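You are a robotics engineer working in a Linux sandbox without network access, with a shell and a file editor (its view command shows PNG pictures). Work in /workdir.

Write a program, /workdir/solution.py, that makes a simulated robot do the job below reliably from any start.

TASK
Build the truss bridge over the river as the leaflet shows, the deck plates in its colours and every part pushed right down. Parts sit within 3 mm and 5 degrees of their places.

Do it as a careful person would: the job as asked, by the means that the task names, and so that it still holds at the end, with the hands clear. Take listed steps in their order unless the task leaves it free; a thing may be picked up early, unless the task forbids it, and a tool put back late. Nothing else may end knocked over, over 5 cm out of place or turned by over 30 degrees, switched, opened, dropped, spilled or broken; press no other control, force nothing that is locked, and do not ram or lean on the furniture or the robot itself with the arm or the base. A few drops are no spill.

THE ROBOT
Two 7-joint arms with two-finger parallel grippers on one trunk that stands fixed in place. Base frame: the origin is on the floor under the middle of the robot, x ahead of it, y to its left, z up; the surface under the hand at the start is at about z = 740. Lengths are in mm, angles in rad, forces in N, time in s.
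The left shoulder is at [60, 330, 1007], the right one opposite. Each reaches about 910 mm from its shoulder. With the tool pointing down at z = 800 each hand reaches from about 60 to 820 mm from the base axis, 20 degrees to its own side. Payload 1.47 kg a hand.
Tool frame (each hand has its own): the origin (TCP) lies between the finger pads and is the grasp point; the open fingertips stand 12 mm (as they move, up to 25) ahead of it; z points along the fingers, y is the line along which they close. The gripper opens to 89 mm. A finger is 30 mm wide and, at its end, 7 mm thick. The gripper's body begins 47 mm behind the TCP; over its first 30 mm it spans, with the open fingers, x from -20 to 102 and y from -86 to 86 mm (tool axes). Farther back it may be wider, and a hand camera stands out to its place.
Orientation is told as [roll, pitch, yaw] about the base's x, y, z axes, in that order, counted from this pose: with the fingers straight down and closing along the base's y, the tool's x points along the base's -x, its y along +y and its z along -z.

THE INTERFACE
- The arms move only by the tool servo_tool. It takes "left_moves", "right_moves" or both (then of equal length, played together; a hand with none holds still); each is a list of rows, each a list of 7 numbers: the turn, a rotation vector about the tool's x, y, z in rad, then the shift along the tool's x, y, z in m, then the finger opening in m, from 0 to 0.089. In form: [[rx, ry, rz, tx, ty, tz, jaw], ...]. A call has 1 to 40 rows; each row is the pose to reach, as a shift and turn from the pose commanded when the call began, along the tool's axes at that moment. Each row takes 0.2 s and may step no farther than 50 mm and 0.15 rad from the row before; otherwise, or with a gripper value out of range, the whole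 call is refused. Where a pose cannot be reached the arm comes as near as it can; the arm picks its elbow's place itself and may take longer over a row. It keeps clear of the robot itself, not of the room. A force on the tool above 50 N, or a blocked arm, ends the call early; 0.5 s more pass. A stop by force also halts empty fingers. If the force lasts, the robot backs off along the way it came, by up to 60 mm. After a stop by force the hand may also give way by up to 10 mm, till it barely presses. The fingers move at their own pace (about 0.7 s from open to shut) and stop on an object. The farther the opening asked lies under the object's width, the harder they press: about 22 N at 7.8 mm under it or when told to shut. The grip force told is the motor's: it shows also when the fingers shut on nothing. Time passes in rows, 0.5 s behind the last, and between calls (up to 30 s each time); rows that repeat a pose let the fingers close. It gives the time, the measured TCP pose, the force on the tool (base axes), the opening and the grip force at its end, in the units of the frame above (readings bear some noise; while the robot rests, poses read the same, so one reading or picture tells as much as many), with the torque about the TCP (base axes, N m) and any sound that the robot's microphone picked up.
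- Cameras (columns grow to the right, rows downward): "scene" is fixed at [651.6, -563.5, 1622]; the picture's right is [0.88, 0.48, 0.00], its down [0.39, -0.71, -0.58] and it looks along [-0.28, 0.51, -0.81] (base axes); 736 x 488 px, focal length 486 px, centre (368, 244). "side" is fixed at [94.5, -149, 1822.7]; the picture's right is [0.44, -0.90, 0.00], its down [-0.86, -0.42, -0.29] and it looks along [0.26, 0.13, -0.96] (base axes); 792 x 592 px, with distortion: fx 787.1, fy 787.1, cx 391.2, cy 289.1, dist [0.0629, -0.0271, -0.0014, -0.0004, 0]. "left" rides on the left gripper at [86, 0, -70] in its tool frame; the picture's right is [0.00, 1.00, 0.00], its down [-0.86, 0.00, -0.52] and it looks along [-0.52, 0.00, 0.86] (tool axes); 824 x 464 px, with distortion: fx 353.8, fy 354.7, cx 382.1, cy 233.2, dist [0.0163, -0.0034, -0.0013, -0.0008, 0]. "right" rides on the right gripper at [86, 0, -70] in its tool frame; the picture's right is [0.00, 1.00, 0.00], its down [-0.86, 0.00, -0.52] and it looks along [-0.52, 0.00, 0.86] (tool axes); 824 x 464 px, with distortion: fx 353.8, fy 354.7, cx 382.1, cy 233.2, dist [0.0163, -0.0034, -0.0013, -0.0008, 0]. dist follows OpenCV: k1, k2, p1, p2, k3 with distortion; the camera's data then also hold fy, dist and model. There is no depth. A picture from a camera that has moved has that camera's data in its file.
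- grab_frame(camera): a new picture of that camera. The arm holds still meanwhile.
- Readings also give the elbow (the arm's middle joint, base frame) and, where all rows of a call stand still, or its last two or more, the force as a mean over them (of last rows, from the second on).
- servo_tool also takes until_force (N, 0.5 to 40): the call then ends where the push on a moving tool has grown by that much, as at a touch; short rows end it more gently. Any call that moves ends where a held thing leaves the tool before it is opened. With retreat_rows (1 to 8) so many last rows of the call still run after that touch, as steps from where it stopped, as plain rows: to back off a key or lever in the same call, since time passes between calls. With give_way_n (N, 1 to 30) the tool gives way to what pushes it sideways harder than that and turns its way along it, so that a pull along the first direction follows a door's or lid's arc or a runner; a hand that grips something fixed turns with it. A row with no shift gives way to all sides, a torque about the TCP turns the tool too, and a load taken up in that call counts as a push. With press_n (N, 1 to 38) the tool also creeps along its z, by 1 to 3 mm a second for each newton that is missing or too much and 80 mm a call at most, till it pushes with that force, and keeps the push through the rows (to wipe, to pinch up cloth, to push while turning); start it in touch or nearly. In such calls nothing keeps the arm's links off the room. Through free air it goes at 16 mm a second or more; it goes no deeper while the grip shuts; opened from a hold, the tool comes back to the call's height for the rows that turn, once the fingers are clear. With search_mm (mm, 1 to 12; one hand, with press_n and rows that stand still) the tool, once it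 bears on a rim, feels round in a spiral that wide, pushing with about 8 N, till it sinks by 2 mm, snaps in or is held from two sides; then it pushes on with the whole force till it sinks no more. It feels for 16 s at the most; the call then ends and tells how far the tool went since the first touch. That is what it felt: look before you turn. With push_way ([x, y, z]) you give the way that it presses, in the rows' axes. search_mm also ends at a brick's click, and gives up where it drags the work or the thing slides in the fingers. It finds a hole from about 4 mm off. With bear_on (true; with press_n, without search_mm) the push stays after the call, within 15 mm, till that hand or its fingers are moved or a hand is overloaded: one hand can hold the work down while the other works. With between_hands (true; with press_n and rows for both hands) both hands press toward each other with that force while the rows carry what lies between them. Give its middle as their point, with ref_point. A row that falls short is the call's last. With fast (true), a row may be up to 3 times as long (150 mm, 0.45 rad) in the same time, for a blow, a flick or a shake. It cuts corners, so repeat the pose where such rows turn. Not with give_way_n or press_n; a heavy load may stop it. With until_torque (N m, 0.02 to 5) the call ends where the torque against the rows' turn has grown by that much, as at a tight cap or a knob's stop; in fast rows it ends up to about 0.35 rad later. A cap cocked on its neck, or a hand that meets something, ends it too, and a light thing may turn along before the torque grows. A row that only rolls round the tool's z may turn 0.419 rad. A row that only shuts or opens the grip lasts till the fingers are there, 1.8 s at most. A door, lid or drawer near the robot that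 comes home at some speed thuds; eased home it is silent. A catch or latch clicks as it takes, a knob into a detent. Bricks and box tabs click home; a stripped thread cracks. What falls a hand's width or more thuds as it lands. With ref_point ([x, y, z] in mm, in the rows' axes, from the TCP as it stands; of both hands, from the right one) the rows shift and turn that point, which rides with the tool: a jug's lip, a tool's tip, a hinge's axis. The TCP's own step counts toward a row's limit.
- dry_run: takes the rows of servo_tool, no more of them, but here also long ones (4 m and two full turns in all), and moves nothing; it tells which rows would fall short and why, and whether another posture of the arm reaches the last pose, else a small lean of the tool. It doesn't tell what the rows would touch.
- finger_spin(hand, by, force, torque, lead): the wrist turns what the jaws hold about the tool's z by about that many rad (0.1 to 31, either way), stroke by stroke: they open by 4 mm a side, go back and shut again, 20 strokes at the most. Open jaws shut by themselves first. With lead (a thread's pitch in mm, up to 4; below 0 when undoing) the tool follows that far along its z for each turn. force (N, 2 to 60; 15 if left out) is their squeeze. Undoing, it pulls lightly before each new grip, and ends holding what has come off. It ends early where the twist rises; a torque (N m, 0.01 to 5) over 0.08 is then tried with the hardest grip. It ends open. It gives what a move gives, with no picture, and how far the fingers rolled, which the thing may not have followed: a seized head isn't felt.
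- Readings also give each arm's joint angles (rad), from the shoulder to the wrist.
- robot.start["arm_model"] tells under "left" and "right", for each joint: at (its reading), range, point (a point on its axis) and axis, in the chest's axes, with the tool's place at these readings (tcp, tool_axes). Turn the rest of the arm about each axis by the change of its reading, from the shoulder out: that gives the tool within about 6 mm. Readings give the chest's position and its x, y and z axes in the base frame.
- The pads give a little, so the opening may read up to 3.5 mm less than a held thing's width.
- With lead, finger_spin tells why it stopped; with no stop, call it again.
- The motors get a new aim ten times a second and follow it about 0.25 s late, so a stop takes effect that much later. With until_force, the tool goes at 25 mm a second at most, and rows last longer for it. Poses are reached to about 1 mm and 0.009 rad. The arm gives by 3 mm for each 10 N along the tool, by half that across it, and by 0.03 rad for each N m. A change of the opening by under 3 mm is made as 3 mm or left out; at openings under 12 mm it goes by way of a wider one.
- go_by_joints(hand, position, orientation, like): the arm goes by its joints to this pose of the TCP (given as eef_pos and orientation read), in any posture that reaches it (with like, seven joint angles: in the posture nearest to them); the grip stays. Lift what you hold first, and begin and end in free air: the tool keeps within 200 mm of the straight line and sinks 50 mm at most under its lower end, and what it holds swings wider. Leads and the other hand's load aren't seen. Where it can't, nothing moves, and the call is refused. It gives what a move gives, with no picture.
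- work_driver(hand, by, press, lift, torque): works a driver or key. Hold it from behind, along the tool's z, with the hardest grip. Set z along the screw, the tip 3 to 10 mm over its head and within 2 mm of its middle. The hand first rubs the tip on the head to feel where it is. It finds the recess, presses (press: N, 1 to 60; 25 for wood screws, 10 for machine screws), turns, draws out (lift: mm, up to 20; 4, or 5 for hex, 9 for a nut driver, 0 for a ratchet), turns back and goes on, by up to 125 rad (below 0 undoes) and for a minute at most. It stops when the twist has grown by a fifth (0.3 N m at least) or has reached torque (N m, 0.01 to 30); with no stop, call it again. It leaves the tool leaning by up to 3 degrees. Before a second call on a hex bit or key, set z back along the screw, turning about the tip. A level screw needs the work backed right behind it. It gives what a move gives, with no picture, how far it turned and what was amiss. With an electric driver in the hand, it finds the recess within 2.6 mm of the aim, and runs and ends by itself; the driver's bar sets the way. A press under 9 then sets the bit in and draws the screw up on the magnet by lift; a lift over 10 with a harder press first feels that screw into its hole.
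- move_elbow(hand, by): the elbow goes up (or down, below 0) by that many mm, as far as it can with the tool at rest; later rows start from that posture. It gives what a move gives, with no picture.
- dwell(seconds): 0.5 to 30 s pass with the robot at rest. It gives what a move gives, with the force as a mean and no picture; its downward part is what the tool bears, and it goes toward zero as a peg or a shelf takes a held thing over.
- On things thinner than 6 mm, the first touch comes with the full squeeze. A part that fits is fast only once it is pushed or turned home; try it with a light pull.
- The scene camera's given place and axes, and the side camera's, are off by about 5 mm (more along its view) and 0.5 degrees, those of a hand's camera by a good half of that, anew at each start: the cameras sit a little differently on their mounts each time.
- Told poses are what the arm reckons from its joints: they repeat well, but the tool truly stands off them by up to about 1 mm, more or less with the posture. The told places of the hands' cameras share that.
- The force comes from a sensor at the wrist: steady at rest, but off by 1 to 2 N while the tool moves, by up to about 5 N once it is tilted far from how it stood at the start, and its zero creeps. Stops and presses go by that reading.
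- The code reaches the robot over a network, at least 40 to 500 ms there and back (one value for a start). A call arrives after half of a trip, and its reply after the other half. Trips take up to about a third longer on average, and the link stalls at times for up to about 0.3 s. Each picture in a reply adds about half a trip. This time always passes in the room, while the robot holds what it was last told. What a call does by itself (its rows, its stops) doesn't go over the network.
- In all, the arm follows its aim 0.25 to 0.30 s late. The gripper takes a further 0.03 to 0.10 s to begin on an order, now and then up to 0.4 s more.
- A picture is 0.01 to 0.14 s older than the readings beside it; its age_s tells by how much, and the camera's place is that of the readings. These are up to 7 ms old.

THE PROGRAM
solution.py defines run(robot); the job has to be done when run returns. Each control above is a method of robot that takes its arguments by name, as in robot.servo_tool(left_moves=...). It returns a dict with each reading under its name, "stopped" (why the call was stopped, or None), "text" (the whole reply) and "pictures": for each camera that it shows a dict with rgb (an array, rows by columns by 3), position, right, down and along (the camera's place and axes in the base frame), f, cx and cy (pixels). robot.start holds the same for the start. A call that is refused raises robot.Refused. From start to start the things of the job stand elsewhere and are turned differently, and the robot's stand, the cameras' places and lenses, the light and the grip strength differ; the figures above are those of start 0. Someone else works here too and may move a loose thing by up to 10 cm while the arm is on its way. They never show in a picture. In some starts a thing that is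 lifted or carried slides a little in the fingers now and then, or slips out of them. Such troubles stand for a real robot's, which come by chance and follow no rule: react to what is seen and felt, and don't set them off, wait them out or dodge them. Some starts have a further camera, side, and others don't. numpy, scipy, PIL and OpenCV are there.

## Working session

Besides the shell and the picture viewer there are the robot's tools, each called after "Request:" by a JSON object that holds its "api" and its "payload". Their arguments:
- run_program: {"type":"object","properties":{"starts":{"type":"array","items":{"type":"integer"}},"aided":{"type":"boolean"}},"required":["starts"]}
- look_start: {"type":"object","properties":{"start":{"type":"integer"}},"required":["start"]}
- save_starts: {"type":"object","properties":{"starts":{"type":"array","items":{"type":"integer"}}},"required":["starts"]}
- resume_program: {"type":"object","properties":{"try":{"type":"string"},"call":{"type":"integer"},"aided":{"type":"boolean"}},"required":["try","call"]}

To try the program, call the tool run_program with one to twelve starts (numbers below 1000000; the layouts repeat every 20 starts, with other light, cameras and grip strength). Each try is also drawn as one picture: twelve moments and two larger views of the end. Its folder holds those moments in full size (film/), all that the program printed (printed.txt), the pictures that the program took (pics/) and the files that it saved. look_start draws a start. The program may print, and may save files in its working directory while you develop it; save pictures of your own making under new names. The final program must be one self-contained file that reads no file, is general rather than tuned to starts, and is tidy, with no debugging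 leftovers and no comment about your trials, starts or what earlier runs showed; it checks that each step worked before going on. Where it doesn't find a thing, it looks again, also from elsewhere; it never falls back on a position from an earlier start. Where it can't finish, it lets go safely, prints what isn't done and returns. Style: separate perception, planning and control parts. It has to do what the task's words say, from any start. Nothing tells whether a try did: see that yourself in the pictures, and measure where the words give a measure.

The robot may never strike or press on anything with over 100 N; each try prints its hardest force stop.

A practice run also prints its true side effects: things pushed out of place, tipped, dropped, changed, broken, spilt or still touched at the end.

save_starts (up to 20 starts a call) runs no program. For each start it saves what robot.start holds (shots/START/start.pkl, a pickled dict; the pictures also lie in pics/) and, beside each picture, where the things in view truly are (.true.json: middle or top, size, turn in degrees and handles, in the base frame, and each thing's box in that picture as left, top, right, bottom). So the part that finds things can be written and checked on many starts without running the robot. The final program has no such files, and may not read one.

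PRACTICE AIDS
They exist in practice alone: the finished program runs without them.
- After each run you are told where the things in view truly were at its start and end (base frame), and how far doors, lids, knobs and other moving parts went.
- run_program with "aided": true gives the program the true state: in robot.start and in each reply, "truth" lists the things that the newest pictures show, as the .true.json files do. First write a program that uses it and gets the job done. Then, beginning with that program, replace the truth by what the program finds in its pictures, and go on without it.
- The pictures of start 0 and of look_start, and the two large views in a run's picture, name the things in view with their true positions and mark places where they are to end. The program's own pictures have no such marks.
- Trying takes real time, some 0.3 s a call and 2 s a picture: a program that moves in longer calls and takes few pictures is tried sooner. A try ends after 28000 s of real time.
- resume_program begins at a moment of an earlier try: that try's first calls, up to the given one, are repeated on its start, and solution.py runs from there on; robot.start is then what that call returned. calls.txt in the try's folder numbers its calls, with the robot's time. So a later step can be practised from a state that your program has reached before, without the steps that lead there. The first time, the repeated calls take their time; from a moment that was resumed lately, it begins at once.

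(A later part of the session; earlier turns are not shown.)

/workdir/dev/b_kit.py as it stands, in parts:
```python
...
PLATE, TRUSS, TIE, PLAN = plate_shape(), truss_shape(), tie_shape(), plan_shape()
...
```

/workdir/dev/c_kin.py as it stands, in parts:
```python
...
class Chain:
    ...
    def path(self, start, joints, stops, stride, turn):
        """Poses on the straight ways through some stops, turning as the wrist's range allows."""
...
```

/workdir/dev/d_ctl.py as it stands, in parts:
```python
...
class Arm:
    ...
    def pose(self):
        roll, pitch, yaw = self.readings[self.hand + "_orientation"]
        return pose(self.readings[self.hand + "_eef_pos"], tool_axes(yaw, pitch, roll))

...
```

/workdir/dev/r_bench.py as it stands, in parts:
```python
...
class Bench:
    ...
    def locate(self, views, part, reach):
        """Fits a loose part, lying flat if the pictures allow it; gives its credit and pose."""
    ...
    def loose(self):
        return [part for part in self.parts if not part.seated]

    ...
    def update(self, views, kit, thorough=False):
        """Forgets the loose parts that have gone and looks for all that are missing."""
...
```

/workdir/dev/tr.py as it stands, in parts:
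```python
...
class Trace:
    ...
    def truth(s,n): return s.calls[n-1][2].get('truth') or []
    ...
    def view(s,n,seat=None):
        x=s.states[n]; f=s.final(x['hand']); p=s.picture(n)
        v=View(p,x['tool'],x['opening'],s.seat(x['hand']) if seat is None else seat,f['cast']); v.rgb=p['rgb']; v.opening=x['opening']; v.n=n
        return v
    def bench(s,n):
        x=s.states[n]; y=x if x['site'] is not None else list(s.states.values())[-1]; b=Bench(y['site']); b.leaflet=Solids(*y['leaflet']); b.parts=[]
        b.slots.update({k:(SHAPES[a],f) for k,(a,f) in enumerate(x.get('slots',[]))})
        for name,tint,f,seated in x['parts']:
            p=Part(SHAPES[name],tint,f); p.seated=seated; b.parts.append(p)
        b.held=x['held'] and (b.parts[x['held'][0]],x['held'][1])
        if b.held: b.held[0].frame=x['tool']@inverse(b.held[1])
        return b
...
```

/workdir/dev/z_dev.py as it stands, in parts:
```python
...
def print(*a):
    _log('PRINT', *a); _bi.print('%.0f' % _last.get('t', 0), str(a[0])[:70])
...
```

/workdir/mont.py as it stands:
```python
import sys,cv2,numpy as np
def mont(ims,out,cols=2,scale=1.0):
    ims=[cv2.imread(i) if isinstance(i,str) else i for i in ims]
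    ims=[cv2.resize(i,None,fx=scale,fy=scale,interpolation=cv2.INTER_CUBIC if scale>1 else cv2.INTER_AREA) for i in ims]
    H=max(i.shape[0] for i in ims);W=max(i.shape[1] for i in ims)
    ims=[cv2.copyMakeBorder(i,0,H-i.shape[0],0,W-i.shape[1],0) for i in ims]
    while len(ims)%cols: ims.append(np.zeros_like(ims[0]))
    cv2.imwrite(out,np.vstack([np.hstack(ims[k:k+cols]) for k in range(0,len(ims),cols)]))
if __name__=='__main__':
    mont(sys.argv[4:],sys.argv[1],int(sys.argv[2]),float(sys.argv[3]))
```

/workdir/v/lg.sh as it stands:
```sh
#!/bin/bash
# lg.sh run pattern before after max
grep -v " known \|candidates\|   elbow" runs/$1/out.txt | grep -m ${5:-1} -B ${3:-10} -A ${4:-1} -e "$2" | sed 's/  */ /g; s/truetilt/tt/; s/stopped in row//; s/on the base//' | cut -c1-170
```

```bash
cd /workdir && export OMP_NUM_THREADS=1 OPENBLAS_NUM_THREADS=1 && (python v/t8.py 0 2 > v/o0.txt 2>&1 &) ; python v/t8.py 1 2 | cut -c1-220; sleep 8; cat v/o0.txt | cut -c1-220 | grep -i "none\|route\|drag\|Error"; cat > v/m4.py <<'E'
# offline: truss confirms and releases with the new credit
import sys; sys.path.insert(0,'/workdir/dev')
from tr import *
import re
for r in sorted(glob.glob('/workdir/runs/010_*')):
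    T=Trace(os.path.basename(r)); out=[]
    for l in open(r+'/out.txt'):
        m=re.match(r'\s*\S+ #(\d+)\s+confirm \w+ (\S+) wood truss',l)
        if m and len(out)<3 and int(m[1])>100:
            n=int(m[1]); b=T.bench(n); v=T.view(n)
            p=min([p for p in b.loose() if p.shape is TRUSS],key=lambda p:np.linalg.norm(p.frame[:2,3]-v.tool[:2,3]))
            b.slots.update({('s',y):(TRUSS,b.site@pose((0,y,84.5))) for y in (-31,31)})
            w,f=b.locate([v],p,16); t=min([t for t in T.truth(n) if 'truss' in t['name']],key=lambda t:np.linalg.norm(t['centre']-f[:3,3]))
            out.append('%s->%.2f %s t%.1f'%(m[2],w,(f[:3,3]-[0,0,3.5]-t['centre']).round(1),np.degrees(np.arccos(f[2,2]))))
    print(r[-3:],out)
E
python v/m4.py
```

```text
1 3s/1s girder [l 0>0 w46+9 c1.2 ]; tie [l 0>0 w12+9 c0.7 ]
3 5s/1s girder [r 0>0 w46+9 c1.2 ]; plate [r 6>15 w42+18 c3.0 ] [r 0>0 w50+18 c1.2 ]; tie [l 0>0 w12+9 c1.9 ]; tie [r 15>15 w12+9 c1.4 ]
5 2s/1s girder [l 25>0 w46+18 c3.4 ]; tie [l 0>0 w12+9 c1.9 ]; tie [r 15>15 w12+18 c2.3 ]
7 3s/1s pier [r 45>45 w40+18 c5.2 ] [r 60>30 w32+18 c2.6 ]; girder [l 0>0 w46+9 c1.2 ]
9 3s/1s pier [l 30>60 w49+18 c3.0 ] [l 60>30 w32+18 c2.6 ]; girder [l 0>0 w46+9 c1.2 ]
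11 13s/1s girder [l 0>0 w46+9 c1.2 ]; plate DRAG[ 0. 45.  0.] [ 0.42 -0.31 -0.85] [l 15>15 w50+18 c2.5 ]
13 1s/1s 
15 4s/1s pier [r 60>30 w40+18 c4.2 ] [r 60>30 w32+18 c2.6 ]; girder [l 0>0 w46+9 c1.2 ]; tie [r 45>30 w12+18 c2.4 ]
17 2s/1s girder [l 0>0 w46+9 c1.2 ]; tie [r 0>0 w12+9 c0.7 ]
19 6s/1s pier [l 0>0 w49+18 c2.3 ] [l 60>30 w49+18 c4.3 ] [l 60>30 w32+18 c2.6 ]; girder [l 0>0 w46+9 c1.2 ]
100 ['0.59->0.85 [ 0.6 -0.  -1.1] t0.0', '0.57->0.83 [ 0.6 -0.2 -1.1] t0.0', '0.00->0.81 [ 0.4 -0.2 -1.1] t0.0']
101 ['0.45->0.72 [ 0.4  0.3 -0.5] t0.0', '0.52->0.65 [ 4.1 -0.3 -0.1] t5.2', '0.52->0.65 [ 4.1 -0.3 -0.1] t5.2']
102 ['0.52->0.76 [-0.1 -0.1 -1.4] t0.0', '0.00->0.85 [ 0.3 -0.1 -1.4] t0.0', '0.76->0.85 [ 0.6  0.2 -1.4] t0.0']
103 ['0.55->0.81 [0.3 0.1 0.9] t0.0', '0.54->0.81 [0.1 0.7 0.9] t0.0']
104 ['0.62->0.79 [ 0.1  0.2 -1.2] t0.0', '0.72->0.79 [ 0.1  0.2 -1.2] t0.0', '0.62->0.79 [ 0.1  0.2 -1.2] t0.0']
105 ['0.58->0.80 [ 0.3 -0.3 -1.1] t0.0', '0.64->0.85 [ 0.7 -0.2 -1.1] t0.0', '0.42->0.75 [ 0.6 -0.3 -1.1] t0.0']
106 []
107 ['0.47->0.76 [0.1 0.8 0.7] t0.0', '0.00->0.80 [1.  0.6 0.7] t0.0', '0.66->0.80 [-0.   0.1  0.7] t0.0']
108 ['0.55->0.86 [ 0.4 -1.3 -0.1] t0.0', '0.57->0.85 [ 0.4 -0.7 -0.1] t0.0']
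109 ['0.54->0.77 [0.3 0.3 1.1] t0.0', '0.52->0.77 [ 0.4 -0.6  1.1] t0.0', '0.49->0.76 [ 0.5 -0.3  1.1] t0.0']
110 ['0.60->0.87 [ 0.3  0.2 -0.5] t0.0', '0.60->0.88 [ 0.3 -0.1 -0.5] t0.0']
112 []
```

Request:
{"api": "run_program", "payload": {"starts": [111,113,114,115,116,117,118,119,121,125,126,129], "aided": true}}

```text
start 111: the program ran to its end; ended at 794 s after 372 calls; force stops 0; side effects: none; picture: runs/012_start111/film.png
truly, at the start (base frame, mm): bridge pier middle [498.0, 320.0, 780.0], turned 175.0 degrees; bridge pier middle [432.0, -183.0, 780.0], turned -35.0 degrees; pegged girder middle [419.0, 60.0, 760.0], turned -90.0 degrees; deck plate middle [517.0, -257.0, 756.0], turned 35.0 degrees; deck plate middle [435.0, 377.0, 756.0], turned -2.0 degrees; deck plate middle [571.0, 370.0, 756.0], turned 89.0 degrees; deck plate middle [672.0, -309.0, 756.0], turned -10.0 degrees; deck plate middle [408.0, -322.0, 756.0], turned 168.0 degrees; deck plate middle [806.0, 300.0, 745.0], turned 0.0 degrees; side truss middle [623.0, 60.0, 798.0], turned -90.0 degrees; side truss middle [673.0, 60.0, 798.0], turned -90.0 degrees; notched tie middle [568.0, 435.0, 759.0], turned 127.0 degrees; notched tie middle [655.0, 411.0, 759.0], turned 34.0 degrees; notched tie middle [561.0, -374.0, 748.0], turned -112.0 degrees; river base middle [520.0, 60.0, 758.0], turned -90.0 degrees; bridge project board middle [545.0, 60.0, 752.0], turned -90.0 degrees
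truly, at the end (base frame, mm): bridge pier middle [520.0, 166.0, 785.0], turned -89.0 degrees; bridge pier middle [521.0, -44.0, 785.0], turned -89.0 degrees; pegged girder middle [521.0, 61.0, 814.0], turned 90.0 degrees; deck plate middle [522.0, -49.0, 820.0], turned -90.0 degrees; deck plate middle [521.0, 127.0, 820.0], turned -90.0 degrees; deck plate middle [521.0, 83.0, 820.0], turned -90.0 degrees; deck plate middle [522.0, 39.0, 820.0], turned 90.0 degrees; deck plate middle [522.0, -5.0, 820.0], turned -89.0 degrees; deck plate middle [520.0, 171.0, 820.0], turned -90.0 degrees; side truss middle [490.0, 60.0, 839.0], turned -90.0 degrees; side truss middle [552.0, 62.0, 839.0], turned -90.0 degrees; notched tie middle [520.0, 136.0, 882.0], turned -88.0 degrees; notched tie middle [521.0, 61.0, 882.0], turned -88.0 degrees; notched tie middle [521.0, -14.0, 882.0], turned 92.0 degrees; red plug middle [646.0, -468.0, 747.0], turned -1.0 degrees; green plug middle [616.0, -569.0, 747.0], turned -1.0 degrees
794 The bridge is built.

start 113: the program ran to its end; ended at 782 s after 425 calls; force stops 0; side effects: none; picture: runs/012_start113/film.png
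truly, at the start (base frame, mm): bridge pier middle [534.0, 376.0, 780.0], turned -176.0 degrees; bridge pier middle [549.0, -219.0, 780.0], turned -55.0 degrees; pegged girder middle [258.0, -6.0, 760.0], turned 81.0 degrees; deck plate middle [377.0, -298.0, 756.0], turned -163.0 degrees; deck plate middle [281.0, 431.0, 756.0], turned -146.0 degrees; deck plate middle [358.0, 422.0, 756.0], turned 136.0 degrees; deck plate middle [408.0, -417.0, 745.0], turned -170.0 degrees; deck plate middle [305.0, -336.0, 752.0], turned -76.0 degrees; deck plate middle [442.0, 370.0, 756.0], turned -169.0 degrees; side truss middle [473.0, 60.0, 798.0], turned -90.0 degrees; side truss middle [523.0, 60.0, 798.0], turned -90.0 degrees; notched tie middle [320.0, 278.0, 759.0], turned -90.0 degrees; notched tie middle [331.0, 335.0, 759.0], turned -114.0 degrees; notched tie middle [351.0, -192.0, 759.0], turned -177.0 degrees; bridge leaflet middle [679.0, 64.0, 873.0], turned -92.0 degrees; river base middle [370.0, 60.0, 758.0], turned -90.0 degrees
truly, at the end (base frame, mm): bridge pier middle [371.0, 164.0, 785.0], turned -90.0 degrees; bridge pier middle [371.0, -46.0, 785.0], turned -90.0 degrees; pegged girder middle [371.0, 58.0, 814.0], turned -90.0 degrees; deck plate middle [372.0, -52.0, 820.0], turned 90.0 degrees; deck plate middle [372.0, 124.0, 820.0], turned -90.0 degrees; deck plate middle [372.0, 81.0, 820.0], turned -90.0 degrees; deck plate middle [371.0, 36.0, 820.0], turned 90.0 degrees; deck plate middle [372.0, -8.0, 820.0], turned 90.0 degrees; deck plate middle [372.0, 168.0, 820.0], turned 90.0 degrees; side truss middle [340.0, 59.0, 839.0], turned -90.0 degrees; side truss middle [402.0, 59.0, 839.0], turned -90.0 degrees; notched tie middle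 [371.0, 134.0, 882.0], turned -90.0 degrees; notched tie middle [372.0, 58.0, 882.0], turned 90.0 degrees; notched tie middle [371.0, -16.0, 882.0], turned 91.0 degrees; red plug middle [496.0, -469.0, 747.0], turned -1.0 degrees; green plug middle [466.0, -569.0, 747.0], turned -1.0 degrees
122 The pier is no longer where it was.
199 The pier did not stay as it was set down.
228 The fingers met something on their way to the pier.
249 The fingers met something on their way to the pier.
276 The fingers met something on their way to the pier.
782 The bridge is built.

start 114: the program ran to its end; ended at 846 s after 387 calls; force stops 0; side effects: none; picture: runs/012_start114/film.png
truly, at the start (base frame, mm): bridge pier middle [470.0, 195.0, 782.0], turned -90.0 degrees; bridge pier middle [391.0, -307.0, 780.0], turned 25.0 degrees; pegged girder middle [253.0, 9.0, 760.0], turned 85.0 degrees; deck plate middle [389.0, -466.0, 745.0], turned -142.0 degrees; deck plate middle [305.0, 295.0, 756.0], turned -90.0 degrees; deck plate middle [390.0, 311.0, 756.0], turned 6.0 degrees; deck plate middle [543.0, -355.0, 756.0], turned 54.0 degrees; deck plate middle [295.0, -336.0, 756.0], turned 38.0 degrees; deck plate middle [455.0, 300.0, 756.0], turned 171.0 degrees; side truss middle [473.0, -40.0, 798.0], turned -90.0 degrees; side truss middle [523.0, -40.0, 798.0], turned -90.0 degrees; notched tie middle [576.0, 287.0, 746.0], turned -179.0 degrees; notched tie middle [307.0, 195.0, 759.0], turned -45.0 degrees; notched tie middle [286.0, -250.0, 759.0], turned 116.0 degrees; river base middle [370.0, -40.0, 758.0], turned -90.0 degrees; bridge project board middle [395.0, -40.0, 752.0], turned -90.0 degrees
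truly, at the end (base frame, mm): bridge pier middle [371.0, 65.0, 785.0], turned -90.0 degrees; bridge pier middle [371.0, -145.0, 785.0], turned 90.0 degrees; pegged girder middle [372.0, -41.0, 814.0], turned -90.0 degrees; deck plate middle [372.0, -150.0, 820.0], turned 90.0 degrees; deck plate middle [371.0, 25.0, 820.0], turned 91.0 degrees; deck plate middle [372.0, -19.0, 820.0], turned -89.0 degrees; deck plate middle [372.0, -62.0, 820.0], turned -90.0 degrees; deck plate middle [372.0, -106.0, 820.0], turned -90.0 degrees; deck plate middle [371.0, 69.0, 820.0], turned -90.0 degrees; side truss middle [340.0, -40.0, 839.0], turned -90.0 degrees; side truss middle [402.0, -40.0, 839.0], turned -90.0 degrees; notched tie middle [371.0, -39.0, 882.0], turned -90.0 degrees; notched tie middle [371.0, 35.0, 882.0], turned -90.0 degrees; notched tie middle [371.0, -115.0, 882.0], turned 90.0 degrees; red plug middle [496.0, -569.0, 747.0], turned -1.0 degrees; folded blue t-shirt middle [581.0, 495.0, 771.0], turned -89.0 degrees
121 The part slipped out of the fingers.
635 The fingers met something on their way to the tie.
846 The bridge is built.

start 115: the program ran to its end; ended at 819 s after 425 calls; force stops 1, the hardest at 56 N; side effects: none; picture: runs/012_start115/film.png
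truly, at the start (base frame, mm): bridge pier middle [396.0, 274.0, 781.0], turned 130.0 degrees; bridge pier middle [560.0, -375.0, 756.0], turned 89.0 degrees; pegged girder middle [269.0, 60.0, 760.0], turned -90.0 degrees; deck plate middle [323.0, -165.0, 756.0], turned -82.0 degrees; deck plate middle [283.0, 407.0, 756.0], turned -134.0 degrees; deck plate middle [358.0, 360.0, 756.0], turned 71.0 degrees; deck plate middle [380.0, -314.0, 756.0], turned 172.0 degrees; deck plate middle [272.0, -393.0, 745.0], turned 119.0 degrees; deck plate middle [470.0, 419.0, 756.0], turned 4.0 degrees; side truss middle [473.0, 60.0, 798.0], turned -90.0 degrees; side truss middle [523.0, 60.0, 798.0], turned -90.0 degrees; notched tie middle [527.0, 344.0, 759.0], turned 72.0 degrees; notched tie middle [292.0, 275.0, 759.0], turned -99.0 degrees; notched tie middle [233.0, -244.0, 757.0], turned -138.0 degrees; river base middle [370.0, 60.0, 758.0], turned -90.0 degrees; bridge project board middle [395.0, 60.0, 752.0], turned -90.0 degrees
truly, at the end (base frame, mm): bridge pier middle [371.0, 164.0, 785.0], turned 90.0 degrees; bridge pier middle [371.0, -46.0, 785.0], turned 90.0 degrees; pegged girder middle [371.0, 59.0, 814.0], turned 90.0 degrees; deck plate middle [371.0, -51.0, 820.0], turned 90.0 degrees; deck plate middle [372.0, 125.0, 820.0], turned 90.0 degrees; deck plate middle [372.0, 81.0, 820.0], turned -91.0 degrees; deck plate middle [372.0, 37.0, 820.0], turned -90.0 degrees; deck plate middle [372.0, -7.0, 820.0], turned -90.0 degrees; deck plate middle [372.0, 168.0, 820.0], turned -90.0 degrees; side truss middle [340.0, 59.0, 839.0], turned -90.0 degrees; side truss middle [402.0, 58.0, 839.0], turned -90.0 degrees; notched tie middle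 [371.0, 58.0, 882.0], turned -91.0 degrees; notched tie middle [371.0, 134.0, 882.0], turned 89.0 degrees; notched tie middle [371.0, -16.0, 882.0], turned 89.0 degrees; red plug middle [496.0, -469.0, 747.0], turned -1.0 degrees; green plug middle [466.0, -569.0, 747.0], turned -1.0 degrees
133 The part slipped out of the fingers.
167 The right hand did not get where it was to go.
173 The right hand did not get where it was to go.
180 The fingers met something on their way to the pier.
270 The fingers met something on their way to the girder.
764 The part slipped out of the fingers.
818 The bridge is built.

start 116: the program ran to its end; ended at 773 s after 367 calls; force stops 0; side effects: none; picture: runs/012_start116/film.png
truly, at the start (base frame, mm): bridge pier middle [620.0, 245.0, 782.0], turned -90.0 degrees; bridge pier middle [674.0, -191.0, 780.0], turned -165.0 degrees; pegged girder middle [398.0, -3.0, 760.0], turned -96.0 degrees; deck plate middle [547.0, -292.0, 756.0], turned -130.0 degrees; deck plate middle [439.0, 369.0, 756.0], turned 51.0 degrees; deck plate middle [545.0, 345.0, 756.0], turned -90.0 degrees; deck plate middle [632.0, -426.0, 745.0], turned 10.0 degrees; deck plate middle [384.0, -309.0, 754.0], turned -156.0 degrees; deck plate middle [786.0, 326.0, 745.0], turned -71.0 degrees; side truss middle [623.0, 10.0, 798.0], turned -90.0 degrees; side truss middle [673.0, 10.0, 798.0], turned -90.0 degrees; notched tie middle [470.0, 228.0, 759.0], turned -90.0 degrees; notched tie middle [635.0, 318.0, 759.0], turned -132.0 degrees; notched tie middle [367.0, -212.0, 746.0], turned 8.0 degrees; river base middle [520.0, 10.0, 758.0], turned -90.0 degrees; bridge project board middle [545.0, 10.0, 752.0],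 turned -90.0 degrees
truly, at the end (base frame, mm): bridge pier middle [520.0, 116.0, 785.0], turned -90.0 degrees; bridge pier middle [519.0, -94.0, 785.0], turned 90.0 degrees; pegged girder middle [519.0, 12.0, 814.0], turned 90.0 degrees; deck plate middle [519.0, -98.0, 820.0], turned 90.0 degrees; deck plate middle [519.0, 78.0, 820.0], turned -90.0 degrees; deck plate middle [519.0, 34.0, 820.0], turned 90.0 degrees; deck plate middle [519.0, -10.0, 820.0], turned -90.0 degrees; deck plate middle [519.0, -54.0, 820.0], turned 90.0 degrees; deck plate middle [520.0, 122.0, 820.0], turned 91.0 degrees; side truss middle [489.0, 12.0, 839.0], turned -90.0 degrees; side truss middle [551.0, 12.0, 839.0], turned -90.0 degrees; notched tie middle [520.0, 87.0, 882.0], turned -89.0 degrees; notched tie middle [520.0, 12.0, 882.0], turned 91.0 degrees; notched tie middle [520.0, -63.0, 882.0], turned 90.0 degrees; red plug middle [646.0, -518.0, 747.0], turned -1.0 degrees; green plug middle [616.0, -619.0, 747.0], turned -1.0 degrees
772 The bridge is built.

start 117: the program ran to its end; ended at 545 s after 315 calls; force stops 0; side effects: none; picture: runs/012_start117/film.png
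truly, at the start (base frame, mm): bridge pier middle [526.0, 397.0, 780.0], turned -5.0 degrees; bridge pier middle [520.0, -175.0, 782.0], turned -90.0 degrees; pegged girder middle [319.0, 60.0, 760.0], turned -90.0 degrees; deck plate middle [473.0, -241.0, 756.0], turned -120.0 degrees; deck plate middle [355.0, 395.0, 756.0], turned -90.0 degrees; deck plate middle [445.0, 395.0, 756.0], turned -90.0 degrees; deck plate middle [640.0, -269.0, 745.0], turned -18.0 degrees; deck plate middle [409.0, -151.0, 756.0], turned -130.0 degrees; deck plate middle [614.0, 319.0, 753.0], turned 72.0 degrees; side truss middle [523.0, 60.0, 798.0], turned -90.0 degrees; side truss middle [573.0, 60.0, 798.0], turned -90.0 degrees; notched tie middle [331.0, 266.0, 759.0], turned 97.0 degrees; notched tie middle [416.0, 333.0, 759.0], turned -69.0 degrees; notched tie middle [495.0, -353.0, 748.0], turned 86.0 degrees; river base middle [420.0, 60.0, 758.0], turned -90.0 degrees; bridge project board middle [445.0, 60.0, 752.0], turned -90.0 degrees
truly, at the end (base frame, mm): bridge pier middle [420.0, 165.0, 785.0], turned 90.0 degrees; bridge pier middle [421.0, -45.0, 785.0], turned -90.0 degrees; pegged girder middle [421.0, 61.0, 814.0], turned 90.0 degrees; deck plate middle [422.0, -49.0, 820.0], turned 90.0 degrees; deck plate middle [421.0, 126.0, 820.0], turned 90.0 degrees; deck plate middle [421.0, 82.0, 820.0], turned 91.0 degrees; deck plate middle [420.0, 39.0, 820.0], turned 90.0 degrees; deck plate middle [421.0, -5.0, 820.0], turned 91.0 degrees; deck plate middle [420.0, 171.0, 820.0], turned -90.0 degrees; side truss middle [389.0, 61.0, 839.0], turned -90.0 degrees; side truss middle [451.0, 60.0, 839.0], turned -90.0 degrees; notched tie middle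 [420.0, 135.0, 882.0], turned 89.0 degrees; notched tie middle [420.0, -15.0, 882.0], turned -91.0 degrees; notched tie middle [421.0, 60.0, 882.0], turned -91.0 degrees; red plug middle [546.0, -469.0, 747.0], turned -1.0 degrees; green plug middle [516.0, -569.0, 747.0], turned -1.0 degrees
544 The bridge is built.

start 118: the program ran to its end; ended at 568 s after 316 calls; force stops 0; side effects: none; picture: runs/012_start118/film.png
truly, at the start (base frame, mm): bridge pier middle [636.0, 359.0, 769.0], turned 19.0 degrees; bridge pier middle [303.0, -290.0, 780.0], turned -19.0 degrees; pegged girder middle [319.0, 60.0, 760.0], turned -90.0 degrees; deck plate middle [419.0, -403.0, 745.0], turned -177.0 degrees; deck plate middle [347.0, 329.0, 756.0], turned 43.0 degrees; deck plate middle [439.0, 421.0, 756.0], turned -177.0 degrees; deck plate middle [533.0, -311.0, 756.0], turned -52.0 degrees; deck plate middle [318.0, -163.0, 756.0], turned -140.0 degrees; deck plate middle [562.0, 373.0, 756.0], turned 168.0 degrees; side truss middle [523.0, 60.0, 798.0], turned -90.0 degrees; side truss middle [573.0, 60.0, 798.0], turned -90.0 degrees; notched tie middle [541.0, 246.0, 759.0], turned 52.0 degrees; notched tie middle [451.0, 341.0, 759.0], turned -80.0 degrees; notched tie middle [408.0, -175.0, 759.0], turned 28.0 degrees; river base middle [420.0, 60.0, 758.0], turned -90.0 degrees; bridge project board middle [445.0, 60.0, 752.0], turned -90.0 degrees
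truly, at the end (base frame, mm): bridge pier middle [421.0, 164.0, 785.0], turned -90.0 degrees; bridge pier middle [421.0, -46.0, 785.0], turned -90.0 degrees; pegged girder middle [422.0, 60.0, 814.0], turned 90.0 degrees; deck plate middle [422.0, -50.0, 820.0], turned 90.0 degrees; deck plate middle [421.0, 126.0, 820.0], turned -90.0 degrees; deck plate middle [422.0, 82.0, 820.0], turned 90.0 degrees; deck plate middle [422.0, 38.0, 820.0], turned 90.0 degrees; deck plate middle [422.0, -6.0, 820.0], turned 90.0 degrees; deck plate middle [421.0, 170.0, 820.0], turned -90.0 degrees; side truss middle [390.0, 60.0, 839.0], turned -90.0 degrees; side truss middle [452.0, 60.0, 839.0], turned -90.0 degrees; notched tie middle [420.0, 135.0, 882.0], turned -90.0 degrees; notched tie middle [421.0, 60.0, 882.0], turned -90.0 degrees; notched tie middle [421.0, -15.0, 882.0], turned -90.0 degrees; red plug middle [546.0, -469.0, 747.0], turned -1.0 degrees; green plug middle [516.0, -569.0, 747.0], turned -1.0 degrees
568 The bridge is built.

start 119: the program ran to its end; ended at 296 s after 110 calls; force stops 0; side effects: none; picture: runs/012_start119/film.png
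truly, at the start (base frame, mm): bridge pier middle [702.0, 403.0, 756.0], turned 164.0 degrees; bridge pier middle [526.0, -308.0, 769.0], turned -119.0 degrees; pegged girder middle [369.0, 110.0, 760.0], turned -90.0 degrees; deck plate middle [522.0, -197.0, 756.0], turned 26.0 degrees; deck plate middle [405.0, 445.0, 756.0], turned -90.0 degrees; deck plate middle [481.0, 461.0, 756.0], turned 51.0 degrees; deck plate middle [606.0, -181.0, 756.0], turned 93.0 degrees; deck plate middle [349.0, -235.0, 756.0], turned -64.0 degrees; deck plate middle [566.0, 473.0, 756.0], turned -143.0 degrees; side truss middle [573.0, 110.0, 798.0], turned -90.0 degrees; side truss middle [623.0, 110.0, 798.0], turned -90.0 degrees; notched tie middle [405.0, 337.0, 759.0], turned 101.0 degrees; notched tie middle [490.0, 327.0, 759.0], turned 175.0 degrees; notched tie middle [471.0, -109.0, 759.0], turned 98.0 degrees; river base middle [470.0, 110.0, 758.0], turned -90.0 degrees; bridge project board middle [495.0, 110.0, 752.0], turned -90.0 degrees
truly, at the end (base frame, mm): bridge pier middle [840.0, 463.0, 756.0], turned 173.0 degrees; bridge pier middle [469.0, 6.0, 785.0], turned 90.0 degrees; pegged girder middle [369.0, 110.0, 760.0], turned -90.0 degrees; deck plate middle [522.0, -197.0, 756.0], turned 26.0 degrees; deck plate middle [405.0, 445.0, 756.0], turned -90.0 degrees; deck plate middle [481.0, 461.0, 756.0], turned 51.0 degrees; deck plate middle [606.0, -181.0, 756.0], turned 93.0 degrees; deck plate middle [349.0, -235.0, 756.0], turned -64.0 degrees; deck plate middle [566.0, 473.0, 756.0], turned -143.0 degrees; side truss middle [573.0, 110.0, 798.0], turned -90.0 degrees; side truss middle [623.0, 110.0, 798.0], turned -90.0 degrees; notched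 tie middle [405.0, 337.0, 759.0], turned 101.0 degrees; notched tie middle [490.0, 327.0, 759.0], turned 175.0 degrees; notched tie middle [471.0, -109.0, 759.0], turned 98.0 degrees; red plug middle [596.0, -419.0, 747.0], turned -1.0 degrees; green plug middle [566.0, -519.0, 747.0], turned -1.0 degrees
111 The part slipped out of the fingers.
175 No part can be brought to the pier at (-105, 0) on the base.
188 No part can be brought to the pier at (-105, 0) on the base.
194 No part can be brought to the pier at (-105, 0) on the base.
200 No part can be brought to the pier at (-105, 0) on the base.
206 No part can be brought to the pier at (-105, 0) on the base.
212 No part can be brought to the pier at (-105, 0) on the base.
218 No part can be brought to the pier at (-105, 0) on the base.
224 No part can be brought to the pier at (-105, 0) on the base.
230 No part can be brought to the pier at (-105, 0) on the base.
236 No part can be brought to the pier at (-105, 0) on the base.
241 No part can be brought to the pier at (-105, 0) on the base.
247 No part can be brought to the pier at (-105, 0) on the base.
253 No part can be brought to the pier at (-105, 0) on the base.
259 No part can be brought to the pier at (-105, 0) on the base.
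264 No part can be brought to the pier at (-105, 0) on the base.
270 No part can be brought to the pier at (-105, 0) on the base.
276 No part can be brought to the pier at (-105, 0) on the base.
282 No part can be brought to the pier at (-105, 0) on the base.
287 No part can be brought to the pier at (-105, 0) on the base.
296 Not done:

start 121: the program ran to its end; ended at 666 s after 342 calls; force stops 0; side effects: none; picture: runs/012_start121/film.png
truly, at the start (base frame, mm): bridge pier middle [374.0, 345.0, 780.0], turned -176.0 degrees; bridge pier middle [282.0, -210.0, 780.0], turned 149.0 degrees; pegged girder middle [269.0, 10.0, 760.0], turned -90.0 degrees; deck plate middle [429.0, -379.0, 753.0], turned 115.0 degrees; deck plate middle [305.0, 345.0, 756.0], turned -90.0 degrees; deck plate middle [443.0, 342.0, 756.0], turned -151.0 degrees; deck plate middle [560.0, -305.0, 753.0], turned -126.0 degrees; deck plate middle [337.0, -334.0, 756.0], turned 59.0 degrees; deck plate middle [586.0, 287.0, 745.0], turned 70.0 degrees; side truss middle [473.0, 10.0, 798.0], turned -90.0 degrees; side truss middle [523.0, 10.0, 798.0], turned -90.0 degrees; notched tie middle [346.0, 237.0, 759.0], turned 107.0 degrees; notched tie middle [320.0, 277.0, 759.0], turned -90.0 degrees; notched tie middle [370.0, -221.0, 759.0], turned 38.0 degrees; river base middle [370.0, 10.0, 758.0], turned -90.0 degrees; bridge project board middle [395.0, 10.0, 752.0], turned -90.0 degrees
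truly, at the end (base frame, mm): bridge pier middle [370.0, 114.0, 785.0], turned 90.0 degrees; bridge pier middle [371.0, -96.0, 785.0], turned 90.0 degrees; pegged girder middle [372.0, 9.0, 814.0], turned 90.0 degrees; deck plate middle [372.0, -101.0, 820.0], turned -89.0 degrees; deck plate middle [372.0, 75.0, 820.0], turned 90.0 degrees; deck plate middle [372.0, 31.0, 820.0], turned 90.0 degrees; deck plate middle [372.0, -13.0, 820.0], turned 90.0 degrees; deck plate middle [372.0, -57.0, 820.0], turned -89.0 degrees; deck plate middle [371.0, 118.0, 820.0], turned -90.0 degrees; side truss middle [340.0, 9.0, 839.0], turned -90.0 degrees; side truss middle [402.0, 9.0, 839.0], turned -90.0 degrees; notched tie middle [371.0, 84.0, 882.0], turned 91.0 degrees; notched tie middle [371.0, 9.0, 882.0], turned -89.0 degrees; notched tie middle [372.0, -66.0, 882.0], turned -89.0 degrees; red plug middle [496.0, -519.0, 747.0], turned -1.0 degrees; green plug middle [466.0, -619.0, 747.0], turned -1.0 degrees
160 No part can be brought to the girder at (0, 0) on the base.
666 The bridge is built.

start 125: the program ran to its end; ended at 706 s after 348 calls; force stops 0; side effects: none; picture: runs/012_start125/film.png
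truly, at the start (base frame, mm): bridge pier middle [546.0, 341.0, 780.0], turned -93.0 degrees; bridge pier middle [467.0, -354.0, 770.0], turned -146.0 degrees; pegged girder middle [234.0, 80.0, 758.0], turned -90.0 degrees; deck plate middle [400.0, -193.0, 756.0], turned -23.0 degrees; deck plate middle [305.0, 395.0, 756.0], turned -90.0 degrees; deck plate middle [383.0, 361.0, 756.0], turned -112.0 degrees; deck plate middle [507.0, -241.0, 756.0], turned -77.0 degrees; deck plate middle [370.0, -383.0, 745.0], turned -159.0 degrees; deck plate middle [466.0, 439.0, 756.0], turned -75.0 degrees; side truss middle [473.0, 60.0, 798.0], turned -90.0 degrees; side truss middle [523.0, 60.0, 798.0], turned -90.0 degrees; notched tie middle [306.0, 276.0, 759.0], turned 123.0 degrees; notched tie middle [454.0, 251.0, 759.0], turned 107.0 degrees; notched tie middle [272.0, -354.0, 748.0], turned -56.0 degrees; river base middle [370.0, 60.0, 758.0], turned -90.0 degrees; bridge project board middle [395.0, 60.0, 752.0], turned -90.0 degrees
truly, at the end (base frame, mm): bridge pier middle [371.0, 165.0, 785.0], turned 90.0 degrees; bridge pier middle [371.0, -45.0, 785.0], turned 90.0 degrees; pegged girder middle [372.0, 59.0, 814.0], turned 90.0 degrees; deck plate middle [372.0, -51.0, 820.0], turned 92.0 degrees; deck plate middle [372.0, 125.0, 820.0], turned 90.0 degrees; deck plate middle [372.0, 81.0, 820.0], turned 90.0 degrees; deck plate middle [372.0, 38.0, 820.0], turned 91.0 degrees; deck plate middle [372.0, -6.0, 820.0], turned 91.0 degrees; deck plate middle [372.0, 170.0, 820.0], turned 90.0 degrees; side truss middle [340.0, 60.0, 839.0], turned -90.0 degrees; side truss middle [402.0, 60.0, 839.0], turned -90.0 degrees; notched tie middle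 [371.0, -15.0, 882.0], turned 90.0 degrees; notched tie middle [371.0, 135.0, 882.0], turned 90.0 degrees; notched tie middle [372.0, 60.0, 882.0], turned -90.0 degrees; red plug middle [496.0, -469.0, 747.0], turned -1.0 degrees; green plug middle [466.0, -569.0, 747.0], turned -1.0 degrees
168 No part can be brought to the girder at (0, 0) on the base.
212 The part slipped out of the fingers.
706 The bridge is built.

start 126: the program ran to its end; ended at 1361 s after 547 calls; force stops 1, the hardest at 50 N; side effects: none; picture: runs/012_start126/film.png
truly, at the start (base frame, mm): bridge pier middle [409.0, 262.0, 767.0], turned -87.0 degrees; bridge pier middle [367.0, -266.0, 767.0], turned -40.0 degrees; pegged girder middle [269.0, -40.0, 760.0], turned -90.0 degrees; deck plate middle [421.0, -489.0, 745.0], turned -3.0 degrees; deck plate middle [305.0, 295.0, 756.0], turned -90.0 degrees; deck plate middle [400.0, 338.0, 756.0], turned -41.0 degrees; deck plate middle [541.0, -373.0, 756.0], turned 156.0 degrees; deck plate middle [250.0, -484.0, 745.0], turned 12.0 degrees; deck plate middle [518.0, 299.0, 756.0], turned 134.0 degrees; side truss middle [473.0, -40.0, 798.0], turned -90.0 degrees; side truss middle [523.0, -40.0, 798.0], turned -90.0 degrees; notched tie middle [378.0, 150.0, 759.0], turned 84.0 degrees; notched tie middle [299.0, 223.0, 759.0], turned -76.0 degrees; notched tie middle [486.0, -460.0, 754.0], turned -168.0 degrees; river base middle [370.0, -40.0, 758.0], turned -90.0 degrees; bridge project board middle [395.0, -40.0, 752.0], turned -90.0 degrees
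truly, at the end (base frame, mm): bridge pier middle [369.0, 66.0, 785.0], turned -90.0 degrees; bridge pier middle [370.0, -145.0, 785.0], turned -90.0 degrees; pegged girder middle [369.0, -39.0, 814.0], turned 90.0 degrees; deck plate middle [370.0, -149.0, 820.0], turned -89.0 degrees; deck plate middle [369.0, 27.0, 820.0], turned 91.0 degrees; deck plate middle [370.0, -17.0, 820.0], turned 91.0 degrees; deck plate middle [370.0, -61.0, 820.0], turned -90.0 degrees; deck plate middle [370.0, -104.0, 820.0], turned -90.0 degrees; deck plate middle [369.0, 71.0, 820.0], turned -90.0 degrees; side truss middle [339.0, -40.0, 839.0], turned -90.0 degrees; side truss middle [401.0, -40.0, 839.0], turned -90.0 degrees; notched tie middle [369.0, -115.0, 882.0], turned -90.0 degrees; notched tie middle [370.0, 35.0, 882.0], turned -90.0 degrees; notched tie middle [486.0, -461.0, 754.0], turned -168.0 degrees; red plug middle [496.0, -569.0, 747.0], turned -1.0 degrees; folded blue t-shirt middle [580.0, 501.0, 771.0], turned -89.0 degrees
795 No part can be brought to the tie at (0, 0) on the base.
856 The tie is no longer where it was.
869 No part can be brought to the tie at (0, 0) on the base.
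912 No part can be brought to the tie at (0, 0) on the base.
938 No part can be brought to the tie at (0, 0) on the base.
965 No part can be brought to the tie at (0, 0) on the base.
992 No part can be brought to the tie at (0, 0) on the base.
1020 No part can be brought to the tie at (0, 0) on the base.
1046 No part can be brought to the tie at (0, 0) on the base.
1074 No part can be brought to the tie at (0, 0) on the base.
1101 No part can be brought to the tie at (0, 0) on the base.
1129 No part can be brought to the tie at (0, 0) on the base.
1156 No part can be brought to the tie at (0, 0) on the base.
1182 No part can be brought to the tie at (0, 0) on the base.
1210 No part can be brought to the tie at (0, 0) on the base.
1238 No part can be brought to the tie at (0, 0) on the base.
1266 No part can be brought to the tie at (0, 0) on the base.
1293 No part can be brought to the tie at (0, 0) on the base.
1320 No part can be brought to the tie at (0, 0) on the base.
1346 No part can be brought to the tie at (0, 0) on the base.
1361 Not done:

start 129: the program ran to its end; ended at 617 s after 330 calls; force stops 0; side effects: none; picture: runs/012_start129/film.png
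truly, at the start (base frame, mm): bridge pier middle [603.0, 386.0, 756.0], turned 150.0 degrees; bridge pier middle [485.0, -273.0, 780.0], turned 26.0 degrees; pegged girder middle [269.0, 60.0, 760.0], turned -90.0 degrees; deck plate middle [400.0, -237.0, 756.0], turned -10.0 degrees; deck plate middle [375.0, 319.0, 756.0], turned -180.0 degrees; deck plate middle [457.0, 347.0, 756.0], turned 81.0 degrees; deck plate middle [608.0, -286.0, 745.0], turned 164.0 degrees; deck plate middle [406.0, -364.0, 745.0], turned -73.0 degrees; deck plate middle [494.0, 420.0, 756.0], turned 18.0 degrees; side truss middle [473.0, 60.0, 798.0], turned -90.0 degrees; side truss middle [523.0, 60.0, 798.0], turned -90.0 degrees; notched tie middle [331.0, 266.0, 759.0], turned 77.0 degrees; notched tie middle [297.0, 340.0, 759.0], turned -71.0 degrees; notched tie middle [285.0, -196.0, 759.0], turned -47.0 degrees; river base middle [370.0, 60.0, 758.0], turned -90.0 degrees; bridge project board middle [395.0, 60.0, 752.0], turned -90.0 degrees
truly, at the end (base frame, mm): bridge pier middle [371.0, 165.0, 785.0], turned 89.0 degrees; bridge pier middle [370.0, -45.0, 785.0], turned -91.0 degrees; pegged girder middle [371.0, 59.0, 814.0], turned 90.0 degrees; deck plate middle [370.0, -51.0, 820.0], turned 90.0 degrees; deck plate middle [371.0, 125.0, 820.0], turned 90.0 degrees; deck plate middle [371.0, 81.0, 820.0], turned -90.0 degrees; deck plate middle [371.0, 37.0, 820.0], turned -90.0 degrees; deck plate middle [371.0, -7.0, 820.0], turned 90.0 degrees; deck plate middle [372.0, 169.0, 820.0], turned -90.0 degrees; side truss middle [339.0, 60.0, 839.0], turned -90.0 degrees; side truss middle [401.0, 59.0, 839.0], turned -90.0 degrees; notched tie middle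 [371.0, 134.0, 882.0], turned -91.0 degrees; notched tie middle [371.0, 59.0, 882.0], turned -92.0 degrees; notched tie middle [370.0, -16.0, 882.0], turned -91.0 degrees; red plug middle [496.0, -469.0, 747.0], turned -1.0 degrees; green plug middle [466.0, -569.0, 747.0], turned -1.0 degrees
617 The bridge is built.
```

```bash
cd /workdir; echo ==119; v/lg.sh 012_start119 "slipped" 8 6 1;  v/lg.sh 012_start119 "No part" 1 3 1; echo ==115; v/lg.sh 012_start115 "met something" 32 1 1 | grep -v "confirm.*\(plate\|tie\|truss\)"; echo; v/lg.sh 012_start115 "way to the girder" 3 0 1
```

```text
==119
 54.7 #30 cal right [470.1 110.5 756.2] [ 85.8 -1.2 -74.6] [ 9. -17.]
 65.2 #35 leaflet ['red', 'yellow', 'blue', 'blue', 'yellow', 'red'] [751.1 109. 870.5]
 65.2 #35 confirm True 0.68 wood truss at [573.7 110.2 796.4] tilt 0.0 | err [ 0.7 0.2 -1.6] tt 0
 65.2 #35 Move left wood pier at [702.4 403.8 754.4] tilt 90.0 | err [ 0.4 0.8 -1.6] tt 90 pick [704. 426.2 774.4] [0.0, 0.0, -1.0] jaw 67 None
 100.5 #37 confirm True 0.80 wood pier at [701.9 403.4 754.4] tilt 90.0 | err [-0.1 0.4 -1.6] tt 90
 106.7 #41 follow True 0.76 wood pier at [701.8 403.2 754.2] tilt 90.0 | err [-0.2 0.2 -1.8] tt 90
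 109.0 #42 picked 48.6 27.8 to [449.2 570.5 754.4]
 111.1 #43 STOP  6 (left hand): the held thing left the tool; the commanded pose is now the measured one
 111.1 #43 PRINT The part slipped out of the fingers.
 127.6 #51 confirm True 0.73 blue plate at [481.2 461.3 755.1] tilt 0.9 | err [ 0.2 0.3 -0.9] tt 0
 127.6 #51 confirm True 0.67 yellow plate at [404.5 444.9 754.4] tilt 0.0 | err [-0.5 -0.1 -1.6] tt 0
 127.6 #51 confirm True 0.74 red plate at [565.9 473.7 754.4] tilt 0.0 | err [-0.1 0.7 -1.6] tt 0
 127.6 #51 confirm True 0.72 wood tie at [405.4 336.9 757.4] tilt 0.0 | err [ 0.4 -0.1 -1.6] tt 0
 127.6 #51 Move right wood pier at [ 525.6 -307.1 767.4] tilt 0.0 | err [-0.4 0.9 -1.6] tt 0 pick [ 525.6 -307.1 793. ] [0.0, 0.0, -1.0] jaw 50 the pier at (105, 0) 
 144.4 #55 confirm True 0.73 wood pier at [ 525.5 -307.6 767.4] tilt 0.0 | err [-0.5 0.4 -1.6] tt 0
 174.9 #72 seated wood pier at [469.3 6.1 783.7] tilt 0.0 | err [ 0.3 0.1 -1.3] tt 0
 174.9 #72 PRINT No part can be brought to the pier at (-105, 0) .
 188.2 #75 confirm True 0.73 wood pier at [840.3 465.2 754.4] tilt 90.0 | err [ 0.3 2.2 -1.6] tt 90
 188.2 #75 PRINT No part can be brought to the pier at (-105, 0) .
 194.1 #77 confirm True 0.71 wood pier at [840.2 465.3 754.4] tilt 90.0 | err [ 0.2 2.3 -1.6] tt 90
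==115
 53.4 #35 Move left wood pier at [397. 273.9 780.5] tilt 3.0 | err [ 1. -0.1 -0.5] tt 2 pick [395.7 274.1 806.2] [0.05, -0.0, -1.0] jaw 50 the pier at (-105, 0) 
 85.7 #37 confirm True 0.75 wood pier at [396.9 274.6 778.6] tilt 2.1 | err [ 0.9 0.6 -2.4] tt 2
 91.1 #41 follow True 0.82 wood pier at [396.5 275.3 778.9] tilt 2.5 | err [ 0.5 1.3 -2.1] tt 2
 93.0 #42 picked 32.0 28.2 to [369.7 164.9 783.1]
 96.0 #44 follow True 0.77 wood pier at [368.9 164.6 806.5] tilt 0.6 | err [ 0.9 0.6 -2.5] tt 1
 96.0 #44 seated None base at [371.6 60.2 756.3] tilt 0.0 | err [ 1.6 0.2 -1.7] tt 0
 100.2 #46 lowered -0.3 F [-0.6, 0.2, 0.8] off [-0.5 0. -0.3] [ 0.1 -0.1 -0. ]
 101.4 #47 pressed {} [ 0.5 -0.2 -0.1] F [-3.0, 2.2, 9.8]
 101.4 #48 follow True 0.79 wood pier at [370.7 165.1 782.8] tilt 0.2 | err [ 0.7 0.1 -2.2] tt 0
 101.4 #48 seats True [[0.1, -0.1, -0.4], [0.1, -0.0, -0.3]]
 106.8 #53 follow True 0.74 wood pier at [370.8 165.1 783.3] tilt 0.3 | err [ 0.8 0.1 -1.7] tt 0
 106.8 #53 seats True [[0.2, -0.0, -0.1], [0.2, -0.1, 0.1]]
 106.8 #53 seated wood pier at [370.7 165.1 783.2] tilt 0.0 | err [ 0.7 0.1 -1.8] tt 0
 106.8 #53 Move right wood pier at [ 560.4 -373.5 754.1] tilt 90.0 | err [ 0.4 1.5 -1.9] tt 90 pick [ 535.4 -371.2 771. ] [0.5, 0.04, -0.87] jaw 67 None
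 120.7 #57 confirm True 0.85 wood pier at [ 560.6 -374.7 754.1] tilt 90.0 | err [ 0.6 0.3 -1.9] tt 90
 126.1 #61 follow True 0.87 wood pier at [ 564.9 -374.4 754.2] tilt 89.9 | err [ 1.9 0.6 -1.8] tt 90
 128.0 #62 picked 48.6 27.8 to [ 492. -264.4 793.1]
 133.2 #64 STOP  17 (right hand): the held thing left the tool; the commanded pose is now the measured one
 133.2 #64 PRINT The part slipped out of the fingers.
 148.7 #72 Move right wood pier at [ 678.5 -290.2 754.1] tilt 90.0 | err [-0.5 0.8 -1.9] tt 90 pick [ 687.9 -313.5 771. ] [-0.1, 0.49, -0.87] jaw 67 None
 159.4 #74 confirm True 0.61 wood pier at [ 678.9 -289.4 754.1] tilt 90.0 | err [-0.1 1.6 -1.9] tt 90
 160.7 #75 Move right wood pier at [ 678.9 -289.4 754.1] tilt 90.0 | err [-0.1 1.6 -1.9] tt 90 pick [ 689.2 -317.4 767.4] [-0.14, 0.69, -0.71] jaw 67 None
 167.1 #76 PRINT The right hand did not get where it was to go.
 167.1 #76 Move right wood pier at [ 678.9 -289.4 754.1] tilt 90.0 | err [-0.1 1.6 -1.9] tt 90 pick [ 688.3 -312.7 771. ] [-0.1, 0.49, -0.87] jaw 67 None
 172.9 #78 STOP  15 (right hand): the force on the tool passed its limit at 56 N (the readings are from after the stop); the commanded pose is now the m
 172.9 #78 PRINT The right hand did not get where it was to go.
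 172.9 #78 Move right wood pier at [ 678.9 -289.4 754.1] tilt 90.0 | err [-0.1 1.6 -1.9] tt 90 pick [ 681.2 -278.2 776.3] [-0.1, 0.49, -0.87] jaw 67 None
 177.4 #80 confirm True 0.85 wood pier at [ 679.3 -289.9 754.1] tilt 90.0 | err [ 0.3 1.1 -1.9] tt 90
 179.7 #82 PRINT The fingers met something on their way to the pier.

 254.9 #126 seated wood pier at [372. -44.7 783.7] tilt 0.0 | err [ 2. 0.3 -1.3] tt 0
 254.9 #126 Move left wood girder at [269.2 59.8 758.1] tilt 0.0 | err [ 0.2 -0.2 -1.9] tt 0 pick [269.2 59.8 774. ] [-0.0, -0.0, -1.0] jaw 55 the girder at (0, 0) 
 265.4 #130 confirm True 0.83 wood girder at [269.1 60.1 758.1] tilt 0.0 | err [ 0.1 0.1 -1.9] tt 0
 269.7 #132 PRINT The fingers met something on their way to the girder.
```

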